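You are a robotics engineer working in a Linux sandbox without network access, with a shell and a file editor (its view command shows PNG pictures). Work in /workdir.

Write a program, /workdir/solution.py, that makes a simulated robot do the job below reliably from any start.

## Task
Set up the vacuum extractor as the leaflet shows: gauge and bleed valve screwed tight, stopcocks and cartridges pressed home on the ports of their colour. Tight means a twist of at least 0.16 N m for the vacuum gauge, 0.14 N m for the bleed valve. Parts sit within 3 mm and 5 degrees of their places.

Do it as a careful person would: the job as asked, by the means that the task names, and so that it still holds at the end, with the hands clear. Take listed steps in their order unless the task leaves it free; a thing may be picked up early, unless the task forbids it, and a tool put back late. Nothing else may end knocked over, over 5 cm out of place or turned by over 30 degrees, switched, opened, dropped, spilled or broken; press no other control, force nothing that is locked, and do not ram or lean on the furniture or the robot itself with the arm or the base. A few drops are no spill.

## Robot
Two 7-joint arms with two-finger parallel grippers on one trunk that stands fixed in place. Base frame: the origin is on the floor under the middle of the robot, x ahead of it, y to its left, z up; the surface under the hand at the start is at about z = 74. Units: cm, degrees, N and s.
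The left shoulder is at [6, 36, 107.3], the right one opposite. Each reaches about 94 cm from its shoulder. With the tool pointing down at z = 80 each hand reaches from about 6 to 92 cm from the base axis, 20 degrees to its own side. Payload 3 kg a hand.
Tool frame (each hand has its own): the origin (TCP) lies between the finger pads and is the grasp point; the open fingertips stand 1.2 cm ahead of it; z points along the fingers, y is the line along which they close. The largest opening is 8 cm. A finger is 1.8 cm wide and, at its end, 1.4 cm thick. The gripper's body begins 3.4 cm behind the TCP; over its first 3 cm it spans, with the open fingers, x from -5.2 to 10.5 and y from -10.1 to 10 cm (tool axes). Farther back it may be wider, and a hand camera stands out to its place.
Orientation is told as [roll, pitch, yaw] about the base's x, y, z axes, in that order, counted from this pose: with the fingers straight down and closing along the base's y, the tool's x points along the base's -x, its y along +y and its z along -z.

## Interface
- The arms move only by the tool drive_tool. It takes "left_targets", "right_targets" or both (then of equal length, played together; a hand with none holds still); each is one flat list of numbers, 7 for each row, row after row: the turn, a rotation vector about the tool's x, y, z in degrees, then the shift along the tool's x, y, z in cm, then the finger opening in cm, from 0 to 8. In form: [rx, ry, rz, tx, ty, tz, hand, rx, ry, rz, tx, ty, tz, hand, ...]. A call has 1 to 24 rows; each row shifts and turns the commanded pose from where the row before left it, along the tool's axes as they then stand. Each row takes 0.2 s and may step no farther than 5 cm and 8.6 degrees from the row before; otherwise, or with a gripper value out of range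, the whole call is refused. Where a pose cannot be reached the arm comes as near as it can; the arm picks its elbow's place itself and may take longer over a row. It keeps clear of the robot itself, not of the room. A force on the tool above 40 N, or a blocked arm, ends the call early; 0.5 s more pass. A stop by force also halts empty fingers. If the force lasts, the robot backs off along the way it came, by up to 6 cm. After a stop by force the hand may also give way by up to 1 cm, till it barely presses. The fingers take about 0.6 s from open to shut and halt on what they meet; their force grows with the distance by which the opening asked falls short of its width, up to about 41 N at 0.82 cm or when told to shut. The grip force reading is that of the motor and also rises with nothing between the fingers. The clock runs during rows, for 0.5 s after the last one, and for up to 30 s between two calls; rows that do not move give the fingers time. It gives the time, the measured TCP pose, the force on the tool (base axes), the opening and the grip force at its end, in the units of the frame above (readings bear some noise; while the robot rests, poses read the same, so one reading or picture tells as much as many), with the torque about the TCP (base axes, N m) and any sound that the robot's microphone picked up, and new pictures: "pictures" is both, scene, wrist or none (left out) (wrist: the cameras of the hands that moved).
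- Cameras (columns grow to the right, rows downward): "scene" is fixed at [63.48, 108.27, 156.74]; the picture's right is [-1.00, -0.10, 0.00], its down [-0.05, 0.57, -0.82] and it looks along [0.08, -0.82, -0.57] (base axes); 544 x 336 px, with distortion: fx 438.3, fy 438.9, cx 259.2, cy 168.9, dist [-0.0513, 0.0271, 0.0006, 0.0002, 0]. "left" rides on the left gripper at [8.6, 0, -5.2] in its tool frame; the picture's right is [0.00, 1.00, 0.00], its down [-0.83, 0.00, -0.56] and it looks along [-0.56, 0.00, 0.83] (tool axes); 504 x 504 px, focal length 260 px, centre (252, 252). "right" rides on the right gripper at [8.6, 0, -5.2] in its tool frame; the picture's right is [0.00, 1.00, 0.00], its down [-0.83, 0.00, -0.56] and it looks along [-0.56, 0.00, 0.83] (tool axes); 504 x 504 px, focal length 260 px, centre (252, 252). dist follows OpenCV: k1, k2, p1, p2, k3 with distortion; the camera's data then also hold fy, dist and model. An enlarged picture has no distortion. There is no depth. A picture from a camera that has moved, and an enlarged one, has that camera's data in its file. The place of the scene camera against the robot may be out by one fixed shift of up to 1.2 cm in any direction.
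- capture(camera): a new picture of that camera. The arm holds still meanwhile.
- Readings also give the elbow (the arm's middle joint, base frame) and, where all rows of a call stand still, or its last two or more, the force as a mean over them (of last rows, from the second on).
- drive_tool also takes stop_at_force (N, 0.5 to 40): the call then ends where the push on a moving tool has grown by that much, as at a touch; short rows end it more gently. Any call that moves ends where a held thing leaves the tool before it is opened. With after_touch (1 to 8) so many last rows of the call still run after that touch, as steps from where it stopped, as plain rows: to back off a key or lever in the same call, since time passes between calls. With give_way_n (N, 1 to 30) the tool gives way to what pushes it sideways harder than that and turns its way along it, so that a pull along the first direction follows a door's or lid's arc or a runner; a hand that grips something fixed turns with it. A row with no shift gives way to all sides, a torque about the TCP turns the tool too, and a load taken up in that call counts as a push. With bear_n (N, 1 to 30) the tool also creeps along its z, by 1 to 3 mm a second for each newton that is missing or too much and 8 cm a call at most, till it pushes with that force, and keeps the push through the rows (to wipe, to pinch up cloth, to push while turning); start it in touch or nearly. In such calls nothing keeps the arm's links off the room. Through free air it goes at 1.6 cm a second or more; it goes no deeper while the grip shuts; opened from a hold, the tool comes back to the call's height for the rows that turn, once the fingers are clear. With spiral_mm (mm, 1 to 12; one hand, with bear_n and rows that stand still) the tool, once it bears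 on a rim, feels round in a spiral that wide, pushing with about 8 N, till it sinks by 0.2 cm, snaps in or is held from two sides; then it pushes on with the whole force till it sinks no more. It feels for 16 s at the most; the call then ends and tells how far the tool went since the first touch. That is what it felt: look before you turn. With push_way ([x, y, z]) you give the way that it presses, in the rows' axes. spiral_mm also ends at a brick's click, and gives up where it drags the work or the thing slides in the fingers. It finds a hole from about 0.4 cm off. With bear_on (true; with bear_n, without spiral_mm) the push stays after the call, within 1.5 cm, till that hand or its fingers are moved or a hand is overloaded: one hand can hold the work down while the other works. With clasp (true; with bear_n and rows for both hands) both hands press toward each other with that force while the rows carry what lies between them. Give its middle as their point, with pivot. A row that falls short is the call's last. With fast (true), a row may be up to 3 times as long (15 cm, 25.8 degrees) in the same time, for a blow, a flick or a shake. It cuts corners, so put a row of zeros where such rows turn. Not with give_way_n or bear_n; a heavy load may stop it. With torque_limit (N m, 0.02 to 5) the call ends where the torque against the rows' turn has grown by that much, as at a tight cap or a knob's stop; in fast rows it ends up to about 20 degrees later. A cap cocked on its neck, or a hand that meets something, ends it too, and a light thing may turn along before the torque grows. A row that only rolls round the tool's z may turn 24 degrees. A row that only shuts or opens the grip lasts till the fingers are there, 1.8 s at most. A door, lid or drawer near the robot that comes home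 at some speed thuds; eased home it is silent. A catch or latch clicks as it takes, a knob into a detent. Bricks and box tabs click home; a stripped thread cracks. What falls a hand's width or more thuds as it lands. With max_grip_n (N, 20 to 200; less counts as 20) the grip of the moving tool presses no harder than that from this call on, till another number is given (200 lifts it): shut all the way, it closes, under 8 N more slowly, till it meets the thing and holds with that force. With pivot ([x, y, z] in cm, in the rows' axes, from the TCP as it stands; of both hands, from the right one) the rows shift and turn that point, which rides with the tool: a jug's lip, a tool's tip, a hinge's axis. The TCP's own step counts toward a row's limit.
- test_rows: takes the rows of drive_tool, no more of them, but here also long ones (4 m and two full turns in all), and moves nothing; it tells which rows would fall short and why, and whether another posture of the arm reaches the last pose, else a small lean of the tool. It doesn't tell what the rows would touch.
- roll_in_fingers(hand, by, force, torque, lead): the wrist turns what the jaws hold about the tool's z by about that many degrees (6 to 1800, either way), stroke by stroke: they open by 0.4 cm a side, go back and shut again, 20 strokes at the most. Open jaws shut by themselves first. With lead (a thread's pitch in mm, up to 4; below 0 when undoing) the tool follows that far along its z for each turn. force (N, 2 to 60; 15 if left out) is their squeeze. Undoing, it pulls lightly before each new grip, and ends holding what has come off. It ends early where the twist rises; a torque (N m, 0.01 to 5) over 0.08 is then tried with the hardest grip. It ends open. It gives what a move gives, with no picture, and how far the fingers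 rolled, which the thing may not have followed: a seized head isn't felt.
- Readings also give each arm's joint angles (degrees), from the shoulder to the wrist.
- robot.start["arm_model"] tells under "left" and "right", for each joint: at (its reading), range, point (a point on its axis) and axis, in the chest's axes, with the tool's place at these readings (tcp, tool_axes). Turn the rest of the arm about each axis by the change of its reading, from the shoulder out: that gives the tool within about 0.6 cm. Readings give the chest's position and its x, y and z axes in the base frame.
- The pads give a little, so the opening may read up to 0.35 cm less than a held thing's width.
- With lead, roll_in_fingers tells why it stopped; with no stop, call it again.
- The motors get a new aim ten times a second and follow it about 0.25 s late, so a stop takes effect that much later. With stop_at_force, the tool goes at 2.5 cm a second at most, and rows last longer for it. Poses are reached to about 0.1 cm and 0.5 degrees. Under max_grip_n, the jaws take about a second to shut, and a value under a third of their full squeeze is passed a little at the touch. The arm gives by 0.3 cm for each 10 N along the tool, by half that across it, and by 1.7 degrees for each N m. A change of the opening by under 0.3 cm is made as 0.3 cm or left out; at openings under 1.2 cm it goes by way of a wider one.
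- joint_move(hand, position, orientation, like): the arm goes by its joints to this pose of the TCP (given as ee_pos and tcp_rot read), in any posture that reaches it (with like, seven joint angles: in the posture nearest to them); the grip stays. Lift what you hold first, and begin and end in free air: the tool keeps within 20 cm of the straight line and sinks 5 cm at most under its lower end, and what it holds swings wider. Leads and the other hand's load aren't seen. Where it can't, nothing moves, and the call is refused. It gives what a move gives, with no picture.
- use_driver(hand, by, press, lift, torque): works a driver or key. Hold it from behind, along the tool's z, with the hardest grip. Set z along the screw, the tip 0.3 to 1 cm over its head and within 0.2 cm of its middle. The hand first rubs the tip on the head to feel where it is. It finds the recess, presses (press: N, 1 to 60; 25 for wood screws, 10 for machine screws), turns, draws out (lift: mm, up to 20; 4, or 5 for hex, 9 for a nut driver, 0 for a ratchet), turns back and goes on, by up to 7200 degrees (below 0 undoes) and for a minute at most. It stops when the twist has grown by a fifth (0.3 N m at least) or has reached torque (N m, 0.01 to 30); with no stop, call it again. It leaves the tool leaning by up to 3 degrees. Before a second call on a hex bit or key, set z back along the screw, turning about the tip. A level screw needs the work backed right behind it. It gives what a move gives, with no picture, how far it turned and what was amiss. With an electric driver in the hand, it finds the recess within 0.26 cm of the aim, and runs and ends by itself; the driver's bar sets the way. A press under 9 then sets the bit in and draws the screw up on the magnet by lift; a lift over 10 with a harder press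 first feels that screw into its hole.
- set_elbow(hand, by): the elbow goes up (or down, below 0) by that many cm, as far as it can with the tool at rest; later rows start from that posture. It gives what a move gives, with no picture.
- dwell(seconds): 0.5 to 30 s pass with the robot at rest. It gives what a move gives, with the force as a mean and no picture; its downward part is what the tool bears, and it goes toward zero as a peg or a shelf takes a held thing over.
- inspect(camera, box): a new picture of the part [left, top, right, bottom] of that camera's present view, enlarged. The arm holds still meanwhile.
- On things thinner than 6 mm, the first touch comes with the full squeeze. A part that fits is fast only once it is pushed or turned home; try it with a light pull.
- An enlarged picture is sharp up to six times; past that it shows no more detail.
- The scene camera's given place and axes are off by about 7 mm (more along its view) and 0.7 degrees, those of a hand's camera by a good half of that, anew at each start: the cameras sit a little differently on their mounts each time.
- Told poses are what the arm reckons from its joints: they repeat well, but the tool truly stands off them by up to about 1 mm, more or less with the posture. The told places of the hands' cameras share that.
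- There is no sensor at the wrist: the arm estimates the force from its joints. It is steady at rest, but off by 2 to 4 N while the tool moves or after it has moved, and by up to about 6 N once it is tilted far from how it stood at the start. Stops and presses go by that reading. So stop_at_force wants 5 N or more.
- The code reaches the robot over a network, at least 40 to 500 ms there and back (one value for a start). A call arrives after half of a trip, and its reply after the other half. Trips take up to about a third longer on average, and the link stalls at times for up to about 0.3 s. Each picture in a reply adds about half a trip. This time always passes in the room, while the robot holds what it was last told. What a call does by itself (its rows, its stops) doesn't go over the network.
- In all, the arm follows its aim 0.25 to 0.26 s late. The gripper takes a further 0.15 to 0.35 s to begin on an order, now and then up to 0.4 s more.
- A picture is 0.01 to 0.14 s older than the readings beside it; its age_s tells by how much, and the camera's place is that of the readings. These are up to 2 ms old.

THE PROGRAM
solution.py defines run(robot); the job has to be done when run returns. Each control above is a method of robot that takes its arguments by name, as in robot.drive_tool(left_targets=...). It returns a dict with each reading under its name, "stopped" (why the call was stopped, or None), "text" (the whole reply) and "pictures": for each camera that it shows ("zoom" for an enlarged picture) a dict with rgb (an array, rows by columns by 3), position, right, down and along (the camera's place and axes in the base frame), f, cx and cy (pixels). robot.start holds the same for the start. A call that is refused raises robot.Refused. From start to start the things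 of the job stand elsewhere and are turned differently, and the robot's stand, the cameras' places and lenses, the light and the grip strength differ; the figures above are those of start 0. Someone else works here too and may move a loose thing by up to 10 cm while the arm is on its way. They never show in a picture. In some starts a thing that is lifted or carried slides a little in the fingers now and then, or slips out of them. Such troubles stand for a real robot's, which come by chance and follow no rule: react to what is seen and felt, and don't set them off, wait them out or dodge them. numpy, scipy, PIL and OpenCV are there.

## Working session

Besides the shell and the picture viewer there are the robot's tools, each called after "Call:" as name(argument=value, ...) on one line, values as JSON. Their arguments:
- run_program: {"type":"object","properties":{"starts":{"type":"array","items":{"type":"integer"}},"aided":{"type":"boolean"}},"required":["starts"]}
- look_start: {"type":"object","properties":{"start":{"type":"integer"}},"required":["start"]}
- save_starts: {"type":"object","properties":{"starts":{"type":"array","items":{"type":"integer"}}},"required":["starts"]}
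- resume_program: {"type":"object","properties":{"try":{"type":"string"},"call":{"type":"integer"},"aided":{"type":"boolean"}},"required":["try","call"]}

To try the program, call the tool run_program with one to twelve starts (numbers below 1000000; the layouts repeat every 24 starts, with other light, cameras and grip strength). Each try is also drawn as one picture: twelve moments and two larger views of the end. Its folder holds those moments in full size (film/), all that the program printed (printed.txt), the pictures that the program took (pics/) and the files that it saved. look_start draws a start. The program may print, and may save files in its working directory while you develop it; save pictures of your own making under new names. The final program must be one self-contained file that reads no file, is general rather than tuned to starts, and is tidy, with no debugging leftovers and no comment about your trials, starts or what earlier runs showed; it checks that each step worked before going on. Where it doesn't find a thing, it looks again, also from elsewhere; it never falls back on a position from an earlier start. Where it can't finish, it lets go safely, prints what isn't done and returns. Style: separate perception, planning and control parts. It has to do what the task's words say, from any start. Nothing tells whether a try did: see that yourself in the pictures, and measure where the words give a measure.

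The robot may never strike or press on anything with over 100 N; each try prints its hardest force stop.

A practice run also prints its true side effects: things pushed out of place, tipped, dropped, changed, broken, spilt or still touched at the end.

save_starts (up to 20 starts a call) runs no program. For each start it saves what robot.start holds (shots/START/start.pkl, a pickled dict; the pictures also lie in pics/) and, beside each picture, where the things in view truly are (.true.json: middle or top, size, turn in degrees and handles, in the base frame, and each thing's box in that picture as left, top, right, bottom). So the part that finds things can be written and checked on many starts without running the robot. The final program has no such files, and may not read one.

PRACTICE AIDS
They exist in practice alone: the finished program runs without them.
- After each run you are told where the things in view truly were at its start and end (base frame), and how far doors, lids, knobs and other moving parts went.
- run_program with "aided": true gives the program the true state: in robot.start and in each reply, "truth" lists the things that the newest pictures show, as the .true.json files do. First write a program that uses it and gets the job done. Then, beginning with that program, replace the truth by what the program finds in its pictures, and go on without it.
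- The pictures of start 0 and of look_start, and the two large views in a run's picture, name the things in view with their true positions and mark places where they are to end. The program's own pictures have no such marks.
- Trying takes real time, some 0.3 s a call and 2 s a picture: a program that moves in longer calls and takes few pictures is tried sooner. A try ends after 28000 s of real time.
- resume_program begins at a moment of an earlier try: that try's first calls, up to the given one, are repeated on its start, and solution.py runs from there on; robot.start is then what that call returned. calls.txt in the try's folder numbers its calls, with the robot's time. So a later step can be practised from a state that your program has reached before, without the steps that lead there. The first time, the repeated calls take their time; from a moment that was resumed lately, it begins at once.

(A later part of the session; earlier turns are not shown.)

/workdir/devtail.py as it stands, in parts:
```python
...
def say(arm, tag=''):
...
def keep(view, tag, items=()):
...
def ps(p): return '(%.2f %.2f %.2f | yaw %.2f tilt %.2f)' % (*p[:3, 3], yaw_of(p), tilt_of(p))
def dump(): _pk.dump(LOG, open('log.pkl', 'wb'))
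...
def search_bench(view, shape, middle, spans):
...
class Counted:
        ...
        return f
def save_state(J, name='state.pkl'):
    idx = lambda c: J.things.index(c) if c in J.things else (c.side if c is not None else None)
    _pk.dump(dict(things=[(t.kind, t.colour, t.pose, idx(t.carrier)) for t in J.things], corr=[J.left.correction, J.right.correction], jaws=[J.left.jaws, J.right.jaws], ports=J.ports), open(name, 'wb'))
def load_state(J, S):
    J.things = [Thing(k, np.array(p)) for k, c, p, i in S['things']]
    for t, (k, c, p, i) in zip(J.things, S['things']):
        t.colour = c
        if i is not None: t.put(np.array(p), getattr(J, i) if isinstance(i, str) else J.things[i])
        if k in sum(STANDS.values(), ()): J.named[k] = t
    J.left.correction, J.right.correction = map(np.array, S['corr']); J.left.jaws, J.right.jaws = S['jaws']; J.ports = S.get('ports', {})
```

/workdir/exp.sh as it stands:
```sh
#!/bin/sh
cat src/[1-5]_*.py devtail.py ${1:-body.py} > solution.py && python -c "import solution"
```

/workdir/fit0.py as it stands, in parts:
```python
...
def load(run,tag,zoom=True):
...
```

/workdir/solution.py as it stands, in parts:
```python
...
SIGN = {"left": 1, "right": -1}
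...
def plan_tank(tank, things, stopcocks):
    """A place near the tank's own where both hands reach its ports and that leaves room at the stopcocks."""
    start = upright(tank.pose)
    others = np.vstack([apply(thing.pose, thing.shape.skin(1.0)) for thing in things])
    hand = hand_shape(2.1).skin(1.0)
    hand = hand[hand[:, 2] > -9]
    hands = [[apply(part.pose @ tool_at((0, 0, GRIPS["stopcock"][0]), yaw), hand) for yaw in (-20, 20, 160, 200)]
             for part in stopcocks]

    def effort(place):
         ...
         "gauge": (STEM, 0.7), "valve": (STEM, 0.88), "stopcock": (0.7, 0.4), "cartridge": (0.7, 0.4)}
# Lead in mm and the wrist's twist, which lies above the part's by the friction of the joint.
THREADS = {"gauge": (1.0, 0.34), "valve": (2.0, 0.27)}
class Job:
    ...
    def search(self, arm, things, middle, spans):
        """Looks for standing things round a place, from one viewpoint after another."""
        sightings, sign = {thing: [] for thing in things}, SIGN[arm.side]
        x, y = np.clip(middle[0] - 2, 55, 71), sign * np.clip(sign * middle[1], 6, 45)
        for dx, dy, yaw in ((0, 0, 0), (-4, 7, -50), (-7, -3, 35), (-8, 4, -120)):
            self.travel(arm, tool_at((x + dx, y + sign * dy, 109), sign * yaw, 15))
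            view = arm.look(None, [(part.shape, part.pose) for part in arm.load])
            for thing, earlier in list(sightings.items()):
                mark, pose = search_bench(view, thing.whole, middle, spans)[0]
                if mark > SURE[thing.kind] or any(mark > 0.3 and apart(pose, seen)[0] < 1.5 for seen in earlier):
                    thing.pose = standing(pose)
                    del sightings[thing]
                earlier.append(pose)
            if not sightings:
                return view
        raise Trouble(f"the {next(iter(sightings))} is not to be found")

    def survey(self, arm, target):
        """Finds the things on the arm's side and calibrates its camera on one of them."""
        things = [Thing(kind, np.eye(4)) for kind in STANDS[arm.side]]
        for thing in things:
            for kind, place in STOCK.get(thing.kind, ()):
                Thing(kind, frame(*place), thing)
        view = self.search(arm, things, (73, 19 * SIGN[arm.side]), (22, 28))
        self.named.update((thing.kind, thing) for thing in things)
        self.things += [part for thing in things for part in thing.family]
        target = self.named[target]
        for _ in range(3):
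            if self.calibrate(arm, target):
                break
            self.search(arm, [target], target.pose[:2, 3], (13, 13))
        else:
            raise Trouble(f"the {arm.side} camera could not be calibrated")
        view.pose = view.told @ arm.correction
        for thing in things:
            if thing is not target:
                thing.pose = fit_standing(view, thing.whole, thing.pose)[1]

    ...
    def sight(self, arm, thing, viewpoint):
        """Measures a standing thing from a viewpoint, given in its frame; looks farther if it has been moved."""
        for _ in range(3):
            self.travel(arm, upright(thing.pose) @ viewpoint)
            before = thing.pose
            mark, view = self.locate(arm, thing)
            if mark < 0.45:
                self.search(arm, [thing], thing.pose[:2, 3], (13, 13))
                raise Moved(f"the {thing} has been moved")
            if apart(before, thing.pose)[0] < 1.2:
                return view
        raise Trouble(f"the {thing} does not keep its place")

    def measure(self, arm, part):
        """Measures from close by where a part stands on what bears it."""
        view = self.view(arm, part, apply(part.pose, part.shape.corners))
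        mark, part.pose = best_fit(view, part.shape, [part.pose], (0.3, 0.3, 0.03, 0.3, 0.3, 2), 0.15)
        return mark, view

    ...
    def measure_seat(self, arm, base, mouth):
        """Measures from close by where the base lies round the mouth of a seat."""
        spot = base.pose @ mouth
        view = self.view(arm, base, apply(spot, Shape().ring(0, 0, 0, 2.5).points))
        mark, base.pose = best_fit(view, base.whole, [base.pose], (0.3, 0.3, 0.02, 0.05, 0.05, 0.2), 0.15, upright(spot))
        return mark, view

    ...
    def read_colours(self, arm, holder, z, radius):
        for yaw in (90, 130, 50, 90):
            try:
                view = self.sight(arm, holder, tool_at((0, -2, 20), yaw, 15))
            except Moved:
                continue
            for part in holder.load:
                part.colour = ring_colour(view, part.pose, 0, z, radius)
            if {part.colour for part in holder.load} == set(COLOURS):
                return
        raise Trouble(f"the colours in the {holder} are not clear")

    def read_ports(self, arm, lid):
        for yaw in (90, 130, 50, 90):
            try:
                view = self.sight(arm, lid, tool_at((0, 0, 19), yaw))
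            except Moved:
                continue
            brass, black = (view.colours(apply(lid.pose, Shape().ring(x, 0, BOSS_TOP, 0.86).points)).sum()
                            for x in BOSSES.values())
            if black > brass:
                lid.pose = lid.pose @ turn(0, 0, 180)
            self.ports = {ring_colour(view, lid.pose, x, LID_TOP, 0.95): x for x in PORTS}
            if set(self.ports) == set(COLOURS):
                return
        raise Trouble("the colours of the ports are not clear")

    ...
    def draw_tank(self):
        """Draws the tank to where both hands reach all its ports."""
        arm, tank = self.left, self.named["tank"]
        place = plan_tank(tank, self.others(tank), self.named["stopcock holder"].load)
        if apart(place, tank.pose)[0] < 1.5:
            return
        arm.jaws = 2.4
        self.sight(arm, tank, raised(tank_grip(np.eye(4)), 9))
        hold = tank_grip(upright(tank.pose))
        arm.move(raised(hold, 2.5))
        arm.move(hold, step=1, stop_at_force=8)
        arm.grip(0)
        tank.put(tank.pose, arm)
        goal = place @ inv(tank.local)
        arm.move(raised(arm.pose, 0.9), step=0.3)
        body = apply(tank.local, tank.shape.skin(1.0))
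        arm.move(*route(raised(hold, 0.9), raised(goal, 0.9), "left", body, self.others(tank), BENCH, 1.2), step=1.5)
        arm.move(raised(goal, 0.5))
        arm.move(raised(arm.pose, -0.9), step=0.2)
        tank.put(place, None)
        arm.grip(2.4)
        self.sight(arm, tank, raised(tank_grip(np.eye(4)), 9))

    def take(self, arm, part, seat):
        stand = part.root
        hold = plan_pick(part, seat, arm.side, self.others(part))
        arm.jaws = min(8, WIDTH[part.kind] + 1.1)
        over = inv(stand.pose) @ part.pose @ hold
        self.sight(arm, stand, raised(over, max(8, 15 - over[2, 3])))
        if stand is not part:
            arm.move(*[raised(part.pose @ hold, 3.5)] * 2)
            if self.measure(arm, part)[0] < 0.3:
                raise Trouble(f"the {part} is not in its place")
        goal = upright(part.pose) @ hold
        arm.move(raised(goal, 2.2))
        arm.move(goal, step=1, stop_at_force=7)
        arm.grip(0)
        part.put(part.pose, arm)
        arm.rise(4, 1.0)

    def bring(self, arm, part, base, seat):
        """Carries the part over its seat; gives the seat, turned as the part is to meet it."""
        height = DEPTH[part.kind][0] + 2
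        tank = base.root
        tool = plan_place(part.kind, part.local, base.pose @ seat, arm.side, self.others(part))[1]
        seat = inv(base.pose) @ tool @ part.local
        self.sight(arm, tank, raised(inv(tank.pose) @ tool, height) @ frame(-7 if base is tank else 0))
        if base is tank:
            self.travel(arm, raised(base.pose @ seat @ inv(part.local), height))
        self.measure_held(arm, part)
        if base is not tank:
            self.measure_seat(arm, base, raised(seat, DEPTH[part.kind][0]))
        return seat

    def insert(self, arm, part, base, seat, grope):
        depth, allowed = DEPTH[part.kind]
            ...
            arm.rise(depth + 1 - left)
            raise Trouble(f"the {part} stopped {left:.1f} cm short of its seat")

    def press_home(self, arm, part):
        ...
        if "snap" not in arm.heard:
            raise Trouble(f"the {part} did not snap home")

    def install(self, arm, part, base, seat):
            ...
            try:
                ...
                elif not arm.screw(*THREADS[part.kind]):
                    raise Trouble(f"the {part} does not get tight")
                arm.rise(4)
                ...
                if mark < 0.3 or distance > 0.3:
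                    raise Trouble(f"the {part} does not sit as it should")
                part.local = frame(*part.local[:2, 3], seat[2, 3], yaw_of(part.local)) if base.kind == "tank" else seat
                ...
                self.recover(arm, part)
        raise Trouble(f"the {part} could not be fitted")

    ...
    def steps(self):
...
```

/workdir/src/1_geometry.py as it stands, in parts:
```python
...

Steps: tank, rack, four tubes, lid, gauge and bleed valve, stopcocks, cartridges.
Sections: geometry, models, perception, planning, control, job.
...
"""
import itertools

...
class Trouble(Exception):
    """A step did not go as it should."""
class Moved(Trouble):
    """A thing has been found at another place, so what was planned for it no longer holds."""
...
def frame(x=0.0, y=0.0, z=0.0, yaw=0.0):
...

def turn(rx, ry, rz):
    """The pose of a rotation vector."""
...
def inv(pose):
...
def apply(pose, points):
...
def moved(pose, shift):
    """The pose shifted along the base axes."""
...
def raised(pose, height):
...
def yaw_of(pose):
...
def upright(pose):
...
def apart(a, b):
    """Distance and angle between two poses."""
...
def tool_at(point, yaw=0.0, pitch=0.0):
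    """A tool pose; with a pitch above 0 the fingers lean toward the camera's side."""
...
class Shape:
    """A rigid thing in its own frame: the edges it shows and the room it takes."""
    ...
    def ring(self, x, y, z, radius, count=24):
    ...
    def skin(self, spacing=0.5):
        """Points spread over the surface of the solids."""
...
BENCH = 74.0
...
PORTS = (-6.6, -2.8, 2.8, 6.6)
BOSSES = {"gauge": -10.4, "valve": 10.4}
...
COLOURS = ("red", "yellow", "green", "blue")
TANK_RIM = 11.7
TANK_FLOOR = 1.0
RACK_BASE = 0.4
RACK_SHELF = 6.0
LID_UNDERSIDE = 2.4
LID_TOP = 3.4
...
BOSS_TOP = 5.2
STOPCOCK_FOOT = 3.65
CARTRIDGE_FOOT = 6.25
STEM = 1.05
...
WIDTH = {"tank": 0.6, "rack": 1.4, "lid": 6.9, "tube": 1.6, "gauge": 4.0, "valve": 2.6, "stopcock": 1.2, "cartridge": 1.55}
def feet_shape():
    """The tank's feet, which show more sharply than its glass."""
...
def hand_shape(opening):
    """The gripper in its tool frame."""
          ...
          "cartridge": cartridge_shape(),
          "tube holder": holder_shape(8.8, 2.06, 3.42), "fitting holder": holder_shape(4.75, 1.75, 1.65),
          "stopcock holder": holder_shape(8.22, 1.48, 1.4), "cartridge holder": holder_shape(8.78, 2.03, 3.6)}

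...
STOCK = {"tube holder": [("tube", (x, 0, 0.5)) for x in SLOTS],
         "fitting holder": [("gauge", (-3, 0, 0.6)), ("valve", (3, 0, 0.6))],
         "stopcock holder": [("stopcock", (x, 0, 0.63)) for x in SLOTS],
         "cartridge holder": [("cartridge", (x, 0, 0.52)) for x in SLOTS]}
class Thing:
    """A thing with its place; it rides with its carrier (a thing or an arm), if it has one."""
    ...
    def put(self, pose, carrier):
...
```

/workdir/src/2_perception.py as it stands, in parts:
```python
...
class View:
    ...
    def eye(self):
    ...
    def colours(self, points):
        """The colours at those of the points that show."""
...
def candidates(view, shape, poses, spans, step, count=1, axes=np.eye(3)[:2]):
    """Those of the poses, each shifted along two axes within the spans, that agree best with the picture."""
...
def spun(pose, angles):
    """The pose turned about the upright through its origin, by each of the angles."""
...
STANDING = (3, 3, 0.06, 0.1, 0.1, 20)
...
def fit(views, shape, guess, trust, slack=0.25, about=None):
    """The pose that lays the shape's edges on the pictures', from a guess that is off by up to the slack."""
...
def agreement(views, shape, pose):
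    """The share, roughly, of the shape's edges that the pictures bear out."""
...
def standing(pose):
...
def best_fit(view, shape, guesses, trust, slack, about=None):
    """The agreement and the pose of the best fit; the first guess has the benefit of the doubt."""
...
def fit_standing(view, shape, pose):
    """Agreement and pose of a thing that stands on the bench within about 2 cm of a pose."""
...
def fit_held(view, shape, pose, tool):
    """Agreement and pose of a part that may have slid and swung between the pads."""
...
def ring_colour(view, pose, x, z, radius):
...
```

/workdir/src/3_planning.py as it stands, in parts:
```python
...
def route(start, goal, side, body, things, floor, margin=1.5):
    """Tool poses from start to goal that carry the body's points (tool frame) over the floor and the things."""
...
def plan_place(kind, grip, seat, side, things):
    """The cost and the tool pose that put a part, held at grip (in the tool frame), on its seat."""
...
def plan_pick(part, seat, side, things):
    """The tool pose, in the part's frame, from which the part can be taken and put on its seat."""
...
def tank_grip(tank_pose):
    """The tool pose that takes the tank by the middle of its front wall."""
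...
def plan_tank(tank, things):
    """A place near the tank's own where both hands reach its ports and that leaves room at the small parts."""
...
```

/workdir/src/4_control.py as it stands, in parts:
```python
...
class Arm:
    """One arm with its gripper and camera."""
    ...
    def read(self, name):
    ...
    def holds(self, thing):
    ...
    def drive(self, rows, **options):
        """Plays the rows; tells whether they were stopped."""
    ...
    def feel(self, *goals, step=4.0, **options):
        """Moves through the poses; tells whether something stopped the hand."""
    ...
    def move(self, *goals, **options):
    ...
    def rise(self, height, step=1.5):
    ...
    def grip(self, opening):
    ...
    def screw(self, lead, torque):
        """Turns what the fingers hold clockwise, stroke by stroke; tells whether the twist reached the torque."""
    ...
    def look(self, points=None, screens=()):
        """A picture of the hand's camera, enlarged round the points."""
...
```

```bash
cd /workdir && cp src/5_job.py tmp/5_job_old.py && cat > src/5_job.py <<'EOF'


# ======================================================================
# The job
# ======================================================================

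class Workplace:
    """The two arms and the things known to be round them."""

    def __init__(self, robot):
        readings = dict(robot.start)
        self.arms = {side: Arm(robot, side, readings) for side in SIGN}
        self.things = []

    def every(self, kind):
        return [thing for thing in self.things if thing.kind == kind]

    def the(self, kind):
        return self.every(kind)[0]

    def others(self, *things):
        left_out = [part for thing in things for part in thing.family]
        return [thing for thing in self.things if thing not in left_out]

    def travel(self, arm, goal):
        for other in self.arms.values():
            if other is not arm:
                self.park(other)
        self.follow_route(arm, goal)

    def park(self, arm):
        rest = tool_at((52, 42 * SIGN[arm.side], 110), -30 * SIGN[arm.side])
        if apart(arm.pose, rest)[0] > 2:
            self.follow_route(arm, rest)

    def follow_route(self, arm, goal):
        body = np.vstack([hand_shape(max(arm.jaws, arm.opening)).skin(1.2)]
                         + [apply(part.local, part.shape.skin(1.0)) for part in arm.load])
        far = np.linalg.norm((goal - arm.pose)[:2, 3]) > 5
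        floor = BENCH + (TANK_RIM + 1.5 if far else 0)
        arm.move(*route(arm.pose, goal, arm.side, body, self.others(*arm.load), floor))


STANDS = {"left": ("tank", "rack", "tube holder", "fitting holder"),
          "right": ("lid", "stopcock holder", "cartridge holder")}
# The agreement from which one picture is enough to tell where a thing stands.
SURE = {"tank": 0.42, "rack": 0.62, "lid": 0.68, "tube holder": 0.45, "fitting holder": 0.5,
        "stopcock holder": 0.64, "cartridge holder": 0.6}
# Height and radius of a circle that lies on a part's colour.
COLOUR_RING = {"stopcock": (3.49, 0.47), "cartridge": (5.7, 0.82)}


class Scout(Workplace):
    """Moves the hand cameras about to find and measure things."""

    def view(self, arm, thing, points):
        return arm.look(points, [(other.shape, other.pose) for other in self.others(thing)])

    def search(self, arm, things, middle, spans):
        """Looks for standing things round a place, from one viewpoint after another."""
        sightings, sign = {thing: [] for thing in things}, SIGN[arm.side]
        x, y = np.clip(middle[0] - 2, 55, 71), sign * np.clip(sign * middle[1], 6, 45)
        for dx, dy, yaw in ((0, 0, 0), (-4, 7, -50), (-7, -3, 35), (-8, 4, -120)):
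            self.travel(arm, tool_at((x + dx, y + sign * dy, 109), sign * yaw, 15))
            view = arm.look(None, [(part.shape, part.pose) for part in arm.load])
            for thing, earlier in list(sightings.items()):
                mark, pose = search_bench(view, thing.whole, middle, spans)[0]
                if mark > SURE[thing.kind] or any(mark > 0.3 and apart(pose, seen)[0] < 1.5 for seen in earlier):
                    thing.pose = standing(pose)
                    del sightings[thing]
                earlier.append(pose)
            if not sightings:
                return view
        raise Trouble(f"the {next(iter(sightings))} is not to be found")

    def survey(self, arm, target):
        """Finds the things on the arm's side and calibrates its camera on one of them."""
        things = [Thing(kind, np.eye(4)) for kind in STANDS[arm.side]]
        for thing in things:
            for kind, place in STOCK.get(thing.kind, ()):
                Thing(kind, frame(*place), thing)
        view = self.search(arm, things, (73, 19 * SIGN[arm.side]), (22, 28))
        self.things += [part for thing in things for part in thing.family]
        target = self.the(target)
        for _ in range(3):
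            if self.calibrate(arm, target):
                break
            self.search(arm, [target], target.pose[:2, 3], (13, 13))
        else:
            raise Trouble(f"the {arm.side} camera could not be calibrated")
        view.pose = view.told @ arm.correction
        for thing in things:
            if thing is not target:
                thing.pose = fit_standing(view, thing.whole, thing.pose)[1]

    def calibrate(self, arm, thing):
        groups, poses = [], []
        for height, yaws in ((24, (0, -90, -180)), (16, (-180, -90))):
            groups.append([])
            for yaw in yaws:
                self.travel(arm, tool_at(thing.pose[:3, 3] + (0, 0, height), yaw * SIGN[arm.side]))
                view = arm.look()
                rough = candidates(view, thing.shape, spun(thing.pose, range(-4, 5)), (2.4, 2.4), 0.2)[0]
                groups[-1].append(view)
                poses.append(fit([view], thing.shape, rough, (3, 3, 1, 1, 1, 20), 0.4))
                if agreement([view], thing.shape, poses[-1]) < 0.5:
                    return False
        correction, pose = calibrate(groups, thing.shape, poses)
        if min(agreement([view], thing.shape, pose) for group in groups for view in group) < 0.5:
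            return False
        arm.correction, thing.pose = correction, pose
        return True

    def locate(self, arm, thing):
        """Measures where a thing stands, with all that it bears, near its known place."""
        whole = thing.whole
        view = self.view(arm, thing, apply(thing.pose, whole.corners * (1.1, 1.3, 1)))
        mark, pose = fit_standing(view, whole, thing.pose)
        if mark > 0.45:
            thing.pose = fit([view], feet_shape(), pose, STANDING) if thing.kind == "tank" and not thing.load else pose
        return mark, view

    def sight(self, arm, thing, viewpoint):
        """Measures a standing thing from a viewpoint, given in its frame; looks farther if it has been moved."""
        for _ in range(3):
            self.travel(arm, upright(thing.pose) @ viewpoint)
            before = thing.pose
            mark, view = self.locate(arm, thing)
            if mark < 0.45:
                self.search(arm, [thing], thing.pose[:2, 3], (13, 13))
                raise Moved(f"the {thing} has been moved")
            if apart(before, thing.pose)[0] < 1.2:
                return view
        raise Trouble(f"the {thing} does not keep its place")

    def measure(self, arm, part):
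        """Measures from close by where a part stands on what bears it."""
        view = self.view(arm, part, apply(part.pose, part.shape.corners))
        mark, part.pose = best_fit(view, part.shape, [part.pose], (0.3, 0.3, 0.03, 0.3, 0.3, 2), 0.15)
        return mark, view

    def measure_held(self, arm, part):
        view = self.view(arm, part, apply(part.pose, part.shape.corners + (0, 0, -0.5)))
        mark, part.pose = fit_held(view, part.shape, part.pose, arm.pose)
        return mark, view

    def measure_seat(self, arm, base, mouth):
        """Measures from close by where the base lies round the mouth of a seat."""
        spot = base.pose @ mouth
        view = self.view(arm, base, apply(spot, Shape().ring(0, 0, 0, 2.5).points))
        mark, base.pose = best_fit(view, base.whole, [base.pose], (0.3, 0.3, 0.02, 0.05, 0.05, 0.2), 0.15, upright(spot))
        return mark, view

    def measure_seated(self, arm, part):
        view = self.view(arm, part, apply(part.pose, part.shape.corners))
        rough = candidates(view, part.shape, [part.pose], (0.6, 0.6), 0.06)
        mark, part.pose = best_fit(view, part.shape, [part.pose, *rough], (0.3, 0.3, 0.15, 2, 2, 5), 0.2)
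        return mark, view

    def read_colours(self, arm, kind):
        holder = self.the(f"{kind} holder")
        for yaw in (90, 130, 50, 90):
            with suppress(Moved):
                view = self.sight(arm, holder, tool_at((0, -2, 20), yaw, 15))
                for part in holder.load:
                    part.colour = ring_colour(view, part.pose, 0, *COLOUR_RING[kind])
            if {part.colour for part in self.every(kind)} == set(COLOURS):
                return
        raise Trouble(f"the colours in the {holder} are not clear")

    def read_ports(self, arm):
        """Tells the lid's ends apart by the brass boss; gives the place of each colour's port."""
        lid = self.the("lid")
        for yaw in (90, 130, 50, 90):
            with suppress(Moved):
                view = self.sight(arm, lid, tool_at((0, 0, 19), yaw))
                brass, black = (view.colours(apply(lid.pose, Shape().ring(x, 0, BOSS_TOP, 0.86).points)).sum()
                                for x in BOSSES.values())
                if black > brass:
                    lid.pose = lid.pose @ turn(0, 0, 180)
                ports = {ring_colour(view, lid.pose, x, LID_TOP, 0.95): x for x in PORTS}
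                if set(ports) == set(COLOURS):
                    return ports
        raise Trouble("the colours of the ports are not clear")


# How far a part goes down from the mouth of its seat, the push that sends it in, and how much may then be left.
ENTRY = {"rack": (TANK_RIM - TANK_FLOOR, 6, 0.25), "tube": (RACK_SHELF - RACK_BASE, 6, 0.3),
         "lid": (LID_UNDERSIDE, 6, 0.25), "gauge": (STEM, 6, 0.7), "valve": (STEM, 6, 0.88),
         "stopcock": (0.75, 8, 0.45), "cartridge": (0.9, 12, 0.72)}
# Lead in mm and the wrist's twist, which lies above the part's by the friction of the joint.
THREADS = {"gauge": (1.0, 0.34), "valve": (2.0, 0.27)}
PUSH_FITS = ("stopcock", "cartridge")
TRIES = 8


class Fitter(Scout):
    """Takes parts to their seats."""

    def draw_tank(self):
        """Draws the tank to where both hands reach all its ports."""
        arm, tank = self.arms["left"], self.the("tank")
        for _ in range(TRIES):
            place = plan_tank(tank, self.others(tank))
            if apart(place, tank.pose)[0] < 1.5:
                return
            try:
                self.carry_tank(arm, tank, place)
            except Moved as trouble:
                print(trouble)
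            except Trouble as trouble:
                print(trouble)
                self.recover(arm, tank)
        raise Trouble("the tank could not be drawn within reach")

    def carry_tank(self, arm, tank, place):
        arm.jaws = 2.4
        self.sight(arm, tank, raised(tank_grip(np.eye(4)), 9))
        hold = tank_grip(upright(tank.pose))
        arm.move(raised(hold, 2.5))
        arm.move(hold, step=1, stop_at_force=8)
        arm.grip(0)
        tank.put(tank.pose, arm)
        goal = place @ inv(tank.local)
        arm.move(raised(arm.pose, 0.9), step=0.3)
        body = apply(tank.local, tank.shape.skin(1.0))
        arm.move(*route(raised(hold, 0.9), raised(goal, 0.9), arm.side, body, self.others(tank), BENCH, 1.2), step=1.5)
        arm.move(raised(goal, 0.5))
        arm.move(raised(arm.pose, -0.9), step=0.2)
        tank.put(place, None)
        arm.grip(2.4)
        self.sight(arm, tank, raised(tank_grip(np.eye(4)), 9))

    def take(self, arm, part, seat):
        stand = part.root
        hold = plan_pick(part, seat, arm.side, self.others(part))
        arm.jaws = min(8, WIDTH[part.kind] + 1.1)
        over = inv(stand.pose) @ part.pose @ hold
        self.sight(arm, stand, raised(over, max(8, 15 - over[2, 3])))
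        arm.move(*[raised(part.pose @ hold, 3.5)] * 2)
        if self.measure(arm, part)[0] < 0.3:
            raise Trouble(f"the {part} is not in its place")
        goal = upright(part.pose) @ hold
        arm.move(raised(goal, 2.2))
        arm.move(goal, step=1, stop_at_force=7)
        arm.grip(0)
        part.put(part.pose, arm)
        arm.rise(4, 1.0)

    def bring(self, arm, part, base, seat):
        """Carries the part over its seat; gives the seat, turned as the part is to meet it."""
        depth, stand = ENTRY[part.kind][0], base.root
        tool = plan_place(part.kind, part.local, base.pose @ seat, arm.side, self.others(part))[1]
        seat = inv(base.pose) @ tool @ part.local
        self.sight(arm, stand, raised(inv(stand.pose) @ tool, depth + 2) @ frame(-7 if base.kind == "tank" else 0))
        if base.kind == "tank":
            self.travel(arm, raised(base.pose @ seat @ inv(part.local), depth + 2))
        self.measure_held(arm, part)
        if base.kind != "tank":
            self.measure_seat(arm, base, raised(seat, depth))
        return seat

    def insert(self, arm, part, base, seat, grope):
        depth, push, allowed = ENTRY[part.kind]
        goal = base.pose @ seat @ inv(part.local)
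        arm.move(raised(goal, depth + 0.5))
        arm.heard = ""
        arm.feel(raised(goal, -push / 20), step=0.5, stop_at_force=push)
        if grope and (arm.pose - goal)[2, 3] > allowed:
            arm.drive([np.zeros(6)] * 2, bear_n=8, spiral_mm=3, push_way=(-arm.pose[2, :3]).tolist())
            arm.feel(raised(arm.pose, (goal - arm.pose)[2, 3] - push / 20), step=0.5, stop_at_force=push)
        left = (arm.pose - goal)[2, 3]
        if left > allowed and "snap" not in arm.heard:
            arm.rise(depth + 1 - left)
            raise Trouble(f"the {part} stopped {left:.1f} cm short of its seat")

    def press_home(self, arm, part):
        for force in (20, 30):
            if "snap" not in arm.heard:
                arm.feel(raised(arm.pose, -2.4), step=0.15, stop_at_force=force)
        if "snap" not in arm.heard:
            raise Trouble(f"the {part} did not snap home")

    def install(self, part, base, seat):
        arm, misses = self.arms[SIDE[part.kind]], 0
        for _ in range(TRIES):
            if part.fitted:
                return
            try:
                if part.carrier is not arm:
                    self.take(arm, part, base.pose @ seat)
                seat = self.bring(arm, part, base, seat)
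                misses += 1
                self.insert(arm, part, base, seat, misses > 1)
                if part.kind in PUSH_FITS:
                    self.press_home(arm, part)
                part.put(base.pose @ seat, base)
                if part.kind not in THREADS:
                    arm.grip(WIDTH[part.kind] + 0.7)
                elif not arm.screw(*THREADS[part.kind]):
                    raise Trouble(f"the {part} does not get tight")
                arm.rise(4)
                mark = self.measure_seated(arm, part)[0]
                if mark < 0.3 or apart(seat, part.local)[0] > 0.45:
                    raise Trouble(f"the {part} does not sit as it should")
                part.local = frame(*part.local[:2, 3], seat[2, 3], yaw_of(part.local)) if base.kind == "tank" else seat
                part.fitted = True
            except Moved as trouble:
                print(trouble)
            except Trouble as trouble:
                print(trouble)
                self.recover(arm, part)
        if not part.fitted:
            raise Trouble(f"the {part} could not be fitted")

    def recover(self, arm, part):
        if not (part.carrier is arm and arm.holds(part)):
            raise Trouble("lost")


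class Job(Fitter):
    """The leaflet's steps."""

    def __init__(self, robot):
        super().__init__(robot)
        self.ports = {}
        self.steps = [("finding the things", self.find_things), ("the rack", self.fit_rack),
                      ("the tubes", self.fit_tubes), ("the lid", self.fit_lid),
                      ("the gauge and the bleed valve", self.screw_fittings),
                      ("the stopcocks", self.fit_stopcocks), ("the cartridges", self.fit_cartridges)]

    def find_things(self):
        self.survey(self.arms["right"], "lid")
        self.ports = self.read_ports(self.arms["right"])
        self.survey(self.arms["left"], "rack")

    def fit_rack(self):
        self.draw_tank()
        self.install(self.the("rack"), self.the("tank"), frame(0, 0, TANK_FLOOR))

    def fit_tubes(self):
        for tube, x in zip(self.every("tube"), sorted(PORTS, key=abs)):
            self.install(tube, self.the("rack"), frame(x, 0, RACK_BASE))

    def fit_lid(self):
        self.draw_tank()
        self.install(self.the("lid"), self.the("tank"), frame(0, 0, TANK_RIM - LID_UNDERSIDE))

    def screw_fittings(self):
        for kind, x in BOSSES.items():
            self.install(self.the(kind), self.the("lid"), frame(x, 0, BOSS_TOP - STEM))

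    def fit_by_colour(self, kind, height):
        self.read_colours(self.arms[SIDE[kind]], kind)
        for part in sorted(self.every(kind), key=lambda part: self.ports[part.colour]):
            self.install(part, self.the("lid"), frame(self.ports[part.colour], 0, height))

    def fit_stopcocks(self):
        self.fit_by_colour("stopcock", STOPCOCK_FOOT)

    def fit_cartridges(self):
        self.fit_by_colour("cartridge", CARTRIDGE_FOOT)

    def leave(self):
        for arm in self.arms.values():
            self.park(arm)
EOF
sed -i 's/^import itertools$/import itertools\nfrom contextlib import suppress/' src/1_geometry.py
python - <<'EOF'
p='/workdir/devtail.py'; s=open(p).read()
a=s.index('def save_state')
s=s[:a]+'''def save_state(J, name='state.pkl'):
    idx = lambda c: J.things.index(c) if c in J.things else (c.side if c is not None else None)
    _pk.dump(dict(things=[(t.kind, t.colour, t.pose.tolist(), idx(t.carrier), t.fitted) for t in J.things], corr=[a.correction.tolist() for a in J.arms.values()], jaws=[a.jaws for a in J.arms.values()], ports=J.ports), open(name, 'wb'))
def load_state(J, S):
    J.things = [Thing(e[0], np.array(e[2])) for e in S['things']]
    for t, (k, c, p, i, f) in zip(J.things, S['things']):
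        t.colour, t.fitted = c, f
        if i is not None: t.put(np.array(p), J.arms[i] if isinstance(i, str) else J.things[i])
    for a, c, j in zip(J.arms.values(), S['corr'], S['jaws']): a.correction, a.jaws = np.array(c), j
    J.ports = S['ports']
_T0 = _time.time()
def mark(J, name):
    print('== %s call %d t %.0f real %.0f cpu %.0f' % (name, NCALL[0], J.arms['left'].readings['time'], _time.time() - _T0, _time.process_time()))
    save_state(J, 'state%d.pkl' % NCALL[0])
_inst = Job.install
def _in(self, part, *a):
    if not part.fitted: mark(self, str(part))
    return _inst(self, part, *a)
Job.install = _in
_dt = Job.draw_tank
def _d(self): mark(self, 'tank'); return _dt(self)
Job.draw_tank = _d
def truths(r, names=('',)):
    return [(t['name'], t['centre'], t['yaw'], t['tilt']) for t in r.get('truth', []) if any(n in t['name'] for n in names)]
'''
open(p,'w').write(s)
EOF
cat > st2py.py <<'EOF'
import pickle,sys
print('STATE =',repr(pickle.load(open(sys.argv[1],'rb'))))
EOF
cat > body.py <<'EOF'

def _recover(self, arm, part):
    say(arm, '!! recover'); mark(self, 'recover ' + str(part))
    if part.carrier is arm and arm.holds(part): return
    print('!! believed', ps(part.pose), truths(arm.robot.capture(camera='scene'), [part.kind]))
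    keep(arm.look(), 'lost'); spot = arm.pose[:3, 3]
    part.put(part.pose, None); arm.grip(min(8, WIDTH[part.kind] + 1)); arm.rise(4)
    for dx, dy, yaw in ((0, 0, -60), (-5, 5, 0), (-5, -5, -140)):
        self.travel(arm, tool_at((min(spot[0] + dx, 72), spot[1] + dy, 103), yaw * SIGN[arm.side], 20))
        keep(arm.look(None, [(t.shape, t.pose) for t in self.others(part)]), 'lost'); print('!! truth', truths(arm.robot.capture(camera=arm.side), [part.kind]))
    if part.kind in ('tank', 'rack', 'lid'):
        self.search(arm, [part], part.pose[:2, 3], (15, 15))
    else:
        part.pose = frame(0, 0, 0); part.fitted = True
Job.recover = _recover
def run(robot):
    J = Job(Counted(robot))
    try:
        for name, step in J.steps: step()
        J.leave(); print('DONE')
    except Exception:
        print(_tb.format_exc()[-700:])
        for arm in J.arms.values(): say(arm, 'end'); keep(arm.look(), 'end')
    finally: dump()
EOF
./exp.sh
```

```text
(no output)
```

Call:
run_program(starts=[25,29,31,32,35,36,37,38,40,41,42,43], aided=true)

```text
start 25: the program ran to its end; ended at 823 s after 343 calls; force stops 0; side effects: none; picture: runs/020_start25/film.png
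truly, at the start (base frame, cm): extractor tank middle [78.9, 7.4, 79.8], turned -98.0 degrees; collection rack middle [60.9, 24.0, 79.0], turned -87.0 degrees; collection tube middle [81.1, 39.4, 79.3], turned -58.0 degrees; collection tube middle [83.5, 35.6, 79.3], turned -58.0 degrees; collection tube middle [85.8, 31.7, 79.3], turned -58.0 degrees; collection tube middle [88.2, 27.9, 79.3], turned -58.0 degrees; extractor lid middle [58.5, -18.9, 76.6], turned -89.0 degrees; vacuum gauge middle [69.3, 25.7, 76.5], turned -95.0 degrees; bleed valve middle [68.7, 19.7, 76.4], turned -95.0 degrees; red stopcock middle [72.9, -17.5, 76.3], turned -66.0 degrees; yellow stopcock middle [69.2, -9.3, 76.3], turned -66.0 degrees; green stopcock middle [74.8, -21.6, 76.3], turned -66.0 degrees; blue stopcock middle [71.1, -13.4, 76.3], turned -66.0 degrees; red extraction cartridge middle [83.7, -19.6, 78.2], turned -81.0 degrees; yellow extraction cartridge middle [85.1, -28.5, 78.2], turned -81.0 degrees; green extraction cartridge middle [82.9, -15.2, 78.2], turned -81.0 degrees
truly, at the end (base frame, cm): extractor tank middle [59.9, 8.0, 79.8], turned -80.0 degrees; collection rack middle [59.9, 7.9, 80.0], turned -80.0 degrees; collection tube middle [59.5, 10.7, 80.2], turned -41.0 degrees; collection tube middle [60.3, 5.2, 80.2], turned -41.0 degrees; collection tube middle [58.8, 14.4, 80.2], turned -31.0 degrees; collection tube middle [61.1, 1.4, 80.2], turned -29.0 degrees; extractor lid middle [59.9, 8.0, 85.9], turned -80.0 degrees; vacuum gauge middle [58.1, 18.3, 89.4], turned -81.0 degrees; bleed valve middle [61.6, -2.2, 89.3], turned -21.0 degrees; red stopcock middle [58.4, 14.5, 88.7], turned -80.0 degrees; yellow stopcock middle [59.0, 10.7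, 88.7], turned -80.0 degrees; green stopcock middle [59.9, 5.2, 88.7], turned -80.0 degrees; blue stopcock middle [60.6, 1.4, 88.7], turned -80.0 degrees; red extraction cartridge middle [58.8, 14.5, 93.2], turned -120.0 degrees; yellow extraction cartridge middle [59.4, 10.8, 93.3], turned -140.0 degrees; green extraction cartridge middle [60.3, 5.3, 93.4], turned 169.0 degrees

    inserted (0.02 0.06 0.30 | yaw -0.08 tilt 0.29) lean 10 yaw 80 o 1.44
  [97] measure_seated yellow cartridge 0.76 (59.42 10.78 89.56 | yaw -140.42 tilt 0.35) change [ 0.04 -0.02 -0.01] rot [-0.09 -0.36  0.  ]
== green cartridge call 308 t 758 real 1024 cpu 78
  [98] locate cartridge holder 0.68 (84.10 -21.95 74.01 | yaw -80.68 tilt 0.03) change [-0.03  0.04  0.05] rot [-0.01 -0.   -0.  ]
  [99] measure green cartridge 0.81 (83.04 -15.31 74.52 | yaw -80.68 tilt 0.08) change [ 0.03  0.03 -0.01] rot [-0.01 -0.05  0.  ]
  [100] locate tank 0.70 (59.81 8.05 74.00 | yaw -80.44 tilt 0.04) change [ 0.01 -0.06 -0.  ] rot [ 0.02 -0.01  0.02]
  [101] measure_held green cartridge 0.70 (60.55 5.33 92.55 | yaw 169.31 tilt 0.49) change [-0.05 -0.   -0.01] rot [ 0.21 -0.33  0.35]
  [102] measure_seat lid 0.79 (59.87 8.02 83.30 | yaw -80.43 tilt 0.05) change [ 0.   -0.01 -0.01] rot [ 0.   -0.   -0.02]
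    drive {'stop_at_force': 12}  call 322 t 783.6 [60.29, 5.24, 96.13] [0.1, 10.5, 59.7] F [1.7, 0.8, -1.7] Tz -0.11 o 1.47 38.2 stopped in row 4 (right hand): the force on the tool changed by as much as was asked; the commanded pose now l snap
    inserted (0.02 -0.00 0.37 | yaw -0.26 tilt 0.16) lean 11 yaw 60 o 1.47
  [103] measure_seated green cartridge 0.79 (60.39 5.19 89.71 | yaw 169.57 tilt 0.34) change [-0.08  0.05  0.16] rot [-0.09  0.28 -0.  ]
== blue cartridge call 325 t 787 real 1069 cpu 82
  [104] locate cartridge holder 0.63 (84.07 -21.98 73.99 | yaw -80.63 tilt 0.02) change [ 0.03 -0.03 -0.01] rot [0.01 0.01 0.05]
  [105] measure blue cartridge 0.81 (84.47 -24.21 74.51 | yaw -80.63 tilt 0.07) change [ 0.01  0.03 -0.01] rot [-0.02 -0.05  0.  ]
  [106] locate tank 0.71 (59.85 7.94 74.03 | yaw -80.37 tilt 0.02) change [0.11 0.02 0.03] rot [-0.02  0.    0.06]
  [107] measure_held blue cartridge 0.73 (61.02 1.54 92.42 | yaw -161.01 tilt 0.35) change [-0.05 -0.05 -0.06] rot [ 0.4  -0.25  0.64]
  [108] measure_seat lid 0.74 (59.89 7.91 83.33 | yaw -80.30 tilt 0.03) change [-0.01 -0.02 -0.01] rot [0.   0.   0.06]
    drive {'stop_at_force': 12}  call 339 t 813.4 [61.03, 1.38, 95.65] [-0.1, 9.7, 70.1] F [1.7, 2.3, 1.9] Tz 0.02 o 1.44 38.2 stopped in row 5 (right hand): the force on the tool changed by as much as was asked; the commanded pose now l snap
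    inserted (-0.08 0.01 0.02 | yaw -0.23 tilt 0.40) lean 10 yaw 70 o 1.44
  [109] measure_seated blue cartridge 0.81 (61.00 1.46 89.57 | yaw -160.30 tilt 0.36) change [-0.02 -0.04 -0.01] rot [-0.36 -0.02  0.  ]
DONE

start 29: the program ran to its end; ended at 966 s after 349 calls; force stops 0; side effects: none; picture: runs/020_start29/film.png
truly, at the start (base frame, cm): extractor tank middle [75.8, 5.1, 79.8], turned -62.0 degrees; collection rack middle [59.5, 25.7, 79.0], turned -89.0 degrees; collection tube middle [80.2, 37.6, 79.3], turned -82.0 degrees; collection tube middle [80.9, 33.2, 79.3], turned -82.0 degrees; collection tube middle [81.5, 28.7, 79.3], turned -82.0 degrees; collection tube middle [82.1, 24.2, 79.3], turned -82.0 degrees; extractor lid middle [63.9, -23.8, 76.6], turned -82.0 degrees; vacuum gauge middle [73.9, 37.3, 76.5], turned -97.0 degrees; bleed valve middle [73.2, 31.4, 76.4], turned -97.0 degrees; red stopcock middle [75.6, -22.3, 76.3], turned -99.0 degrees; yellow stopcock middle [77.1, -13.4, 76.3], turned -99.0 degrees; green stopcock middle [74.9, -26.7, 76.3], turned -99.0 degrees; blue stopcock middle [76.3, -17.9, 76.3], turned -99.0 degrees; red extraction cartridge middle [85.1, -16.0, 78.2], turned -100.0 degrees; yellow extraction cartridge middle [83.6, -24.8, 78.2], turned -100.0 degrees; green extraction cartridge middle [85.9, -11.5, 78.2], turned -100.0 degrees
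truly, at the end (base frame, cm): extractor tank middle [65.8, 4.0, 79.8], turned -110.0 degrees; collection rack middle [65.9, 3.9, 80.0], turned -110.0 degrees; collection tube middle [66.8, 6.5, 80.2], turned -91.0 degrees; collection tube middle [64.9, 1.3, 80.2], turned -91.0 degrees; collection tube middle [68.1, 10.2, 80.2], turned -80.0 degrees; collection tube middle [63.6, -2.2, 80.2], turned -80.0 degrees; extractor lid middle [65.8, 3.9, 85.9], turned -110.0 degrees; vacuum gauge middle [69.3, 13.7, 89.4], turned -107.0 degrees; bleed valve middle [62.2, -5.8, 89.3], turned -99.0 degrees; red stopcock middle [67.6, 10.3, 88.7], turned -109.0 degrees; yellow stopcock middle [66.4, 6.7, 88.7], turned -110.0 degrees; green stopcock middle [64.5, 1.4, 88.7], turned -110.0 degrees; blue stopcock middle [63.2, -2.1, 88.7], turned -109.0 degrees; red extraction cartridge middle [68.0, 10.2, 93.3], turned -90.0 degrees; yellow extraction cartridge middle [66.7, 6.6, 93.3], turned -100.0 degrees; green extraction cartridge middle [64.8, 1.3, 93.3], turned 160.0 degrees
ap
    inserted (-0.00 -0.00 0.23 | yaw -0.08 tilt 0.30) lean 10 yaw 61 o 1.47
  [100] measure_seated yellow cartridge 0.87 (66.72 6.68 89.59 | yaw -99.51 tilt 1.16) change [0.04 0.01 0.06] rot [-0.47 -1.09 -0.  ]
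== green cartridge call 314 t 888 real 1179 cpu 71
  [101] locate cartridge holder 0.78 (84.78 -18.21 74.02 | yaw -99.17 tilt 0.00) change [0.07 0.12 0.  ] rot [-0.    0.01 -0.07]
  [102] measure green cartridge 0.81 (85.86 -11.53 74.52 | yaw -99.17 tilt 0.07) change [-0.02  0.   -0.02] rot [ 0.06 -0.05  0.  ]
  [103] locate tank 0.77 (65.76 4.04 74.00 | yaw -109.72 tilt 0.02) change [ 0.05 -0.09  0.01] rot [-0.04 -0.01 -0.27]
  [104] measure_held green cartridge 0.79 (64.73 1.42 92.41 | yaw 160.86 tilt 0.10) change [-0.06  0.05 -0.02] rot [-0.07 -0.13 -0.19]
  [105] measure_seat lid 0.87 (65.70 4.07 83.29 | yaw -109.73 tilt 0.02) change [-0.  0. -0.] rot [-0.01  0.    0.05]
    drive {'stop_at_force': 12}  call 328 t 920.4 [64.82, 1.46, 96.03] [-0.1, 19.9, 89.8] F [0.2, 3.9, -3.1] Tz -0.16 o 1.47 26.8 stopped in row 5 (right hand): the force on the tool changed by as much as was asked; the commanded pose now l snap
    inserted (-0.01 -0.05 0.38 | yaw 0.08 tilt 0.19) lean 20 yaw 90 o 1.47
  [106] measure_seated green cartridge 0.79 (64.69 1.36 89.64 | yaw 160.27 tilt 0.44) change [0.04 0.09 0.1 ] rot [-0.3 -0.3 -0. ]
== blue cartridge call 331 t 925 real 1230 cpu 76
  [107] locate cartridge holder 0.85 (84.68 -18.17 74.00 | yaw -99.11 tilt 0.00) change [-0.02 -0.11 -0.02] rot [0.   0.   0.06]
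  [108] measure blue cartridge 0.89 (84.33 -20.38 74.50 | yaw -99.11 tilt 0.04) change [-0.02  0.01 -0.01] rot [ 0.03 -0.01  0.  ]
  [109] locate tank 0.78 (65.72 3.94 74.06 | yaw -109.56 tilt 0.01) change [ 0.11 -0.    0.06] rot [0.02 0.01 0.16]
  [110] measure_held blue cartridge 0.86 (63.46 -2.14 92.55 | yaw 150.26 tilt 0.21) change [-0.    0.03 -0.01] rot [ 0.23 -0.13  0.34]
  [111] measure_seat lid 0.84 (65.65 3.96 83.34 | yaw -109.59 tilt 0.02) change [ 0.01 -0.01 -0.01] rot [-0.01  0.   -0.03]
    drive {'stop_at_force': 12}  call 345 t 955.2 [63.44, -2.23, 96.02] [0.3, 10.3, 60.4] F [-0.1, 3.3, -2.7] Tz -0.13 o 1.47 27.0 stopped in row 5 (right hand): the force on the tool changed by as much as was asked; the commanded pose now l snap
    inserted (-0.00 -0.06 0.26 | yaw -0.15 tilt 0.12) lean 10 yaw 60 o 1.47
  [112] measure_seated blue cartridge 0.90 (63.48 -2.18 89.59 | yaw 150.41 tilt 1.10) change [ 0.   -0.09  0.  ] rot [-1.08  0.17 -0.  ]
DONE

start 31: the program ran to its end; ended at 1006 s after 386 calls; force stops 0; side effects: none; picture: runs/020_start31/film.png
truly, at the start (base frame, cm): extractor tank middle [70.0, 5.6, 79.8], turned -66.0 degrees; collection rack middle [66.4, 33.0, 79.0], turned -90.0 degrees; collection tube middle [86.3, 34.1, 79.3], turned -93.0 degrees; collection tube middle [86.1, 29.6, 79.3], turned -93.0 degrees; collection tube middle [85.9, 25.1, 79.3], turned -93.0 degrees; collection tube middle [85.6, 20.6, 79.3], turned -93.0 degrees; extractor lid middle [60.4, -23.7, 76.6], turned -94.0 degrees; vacuum gauge middle [74.4, 31.1, 76.5], turned -63.0 degrees; bleed valve middle [77.1, 25.7, 76.4], turned -63.0 degrees; red stopcock middle [74.3, -23.4, 76.3], turned -64.0 degrees; yellow stopcock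 middle [70.4, -15.3, 76.3], turned -64.0 degrees; green stopcock middle [76.3, -27.5, 76.3], turned -64.0 degrees; blue stopcock middle [72.4, -19.3, 76.3], turned -64.0 degrees; red extraction cartridge middle [82.4, -19.6, 78.2], turned -91.0 degrees; yellow extraction cartridge middle [82.2, -28.6, 78.2], turned -91.0 degrees; green extraction cartridge middle [82.4, -15.1, 78.2], turned -91.0 degrees
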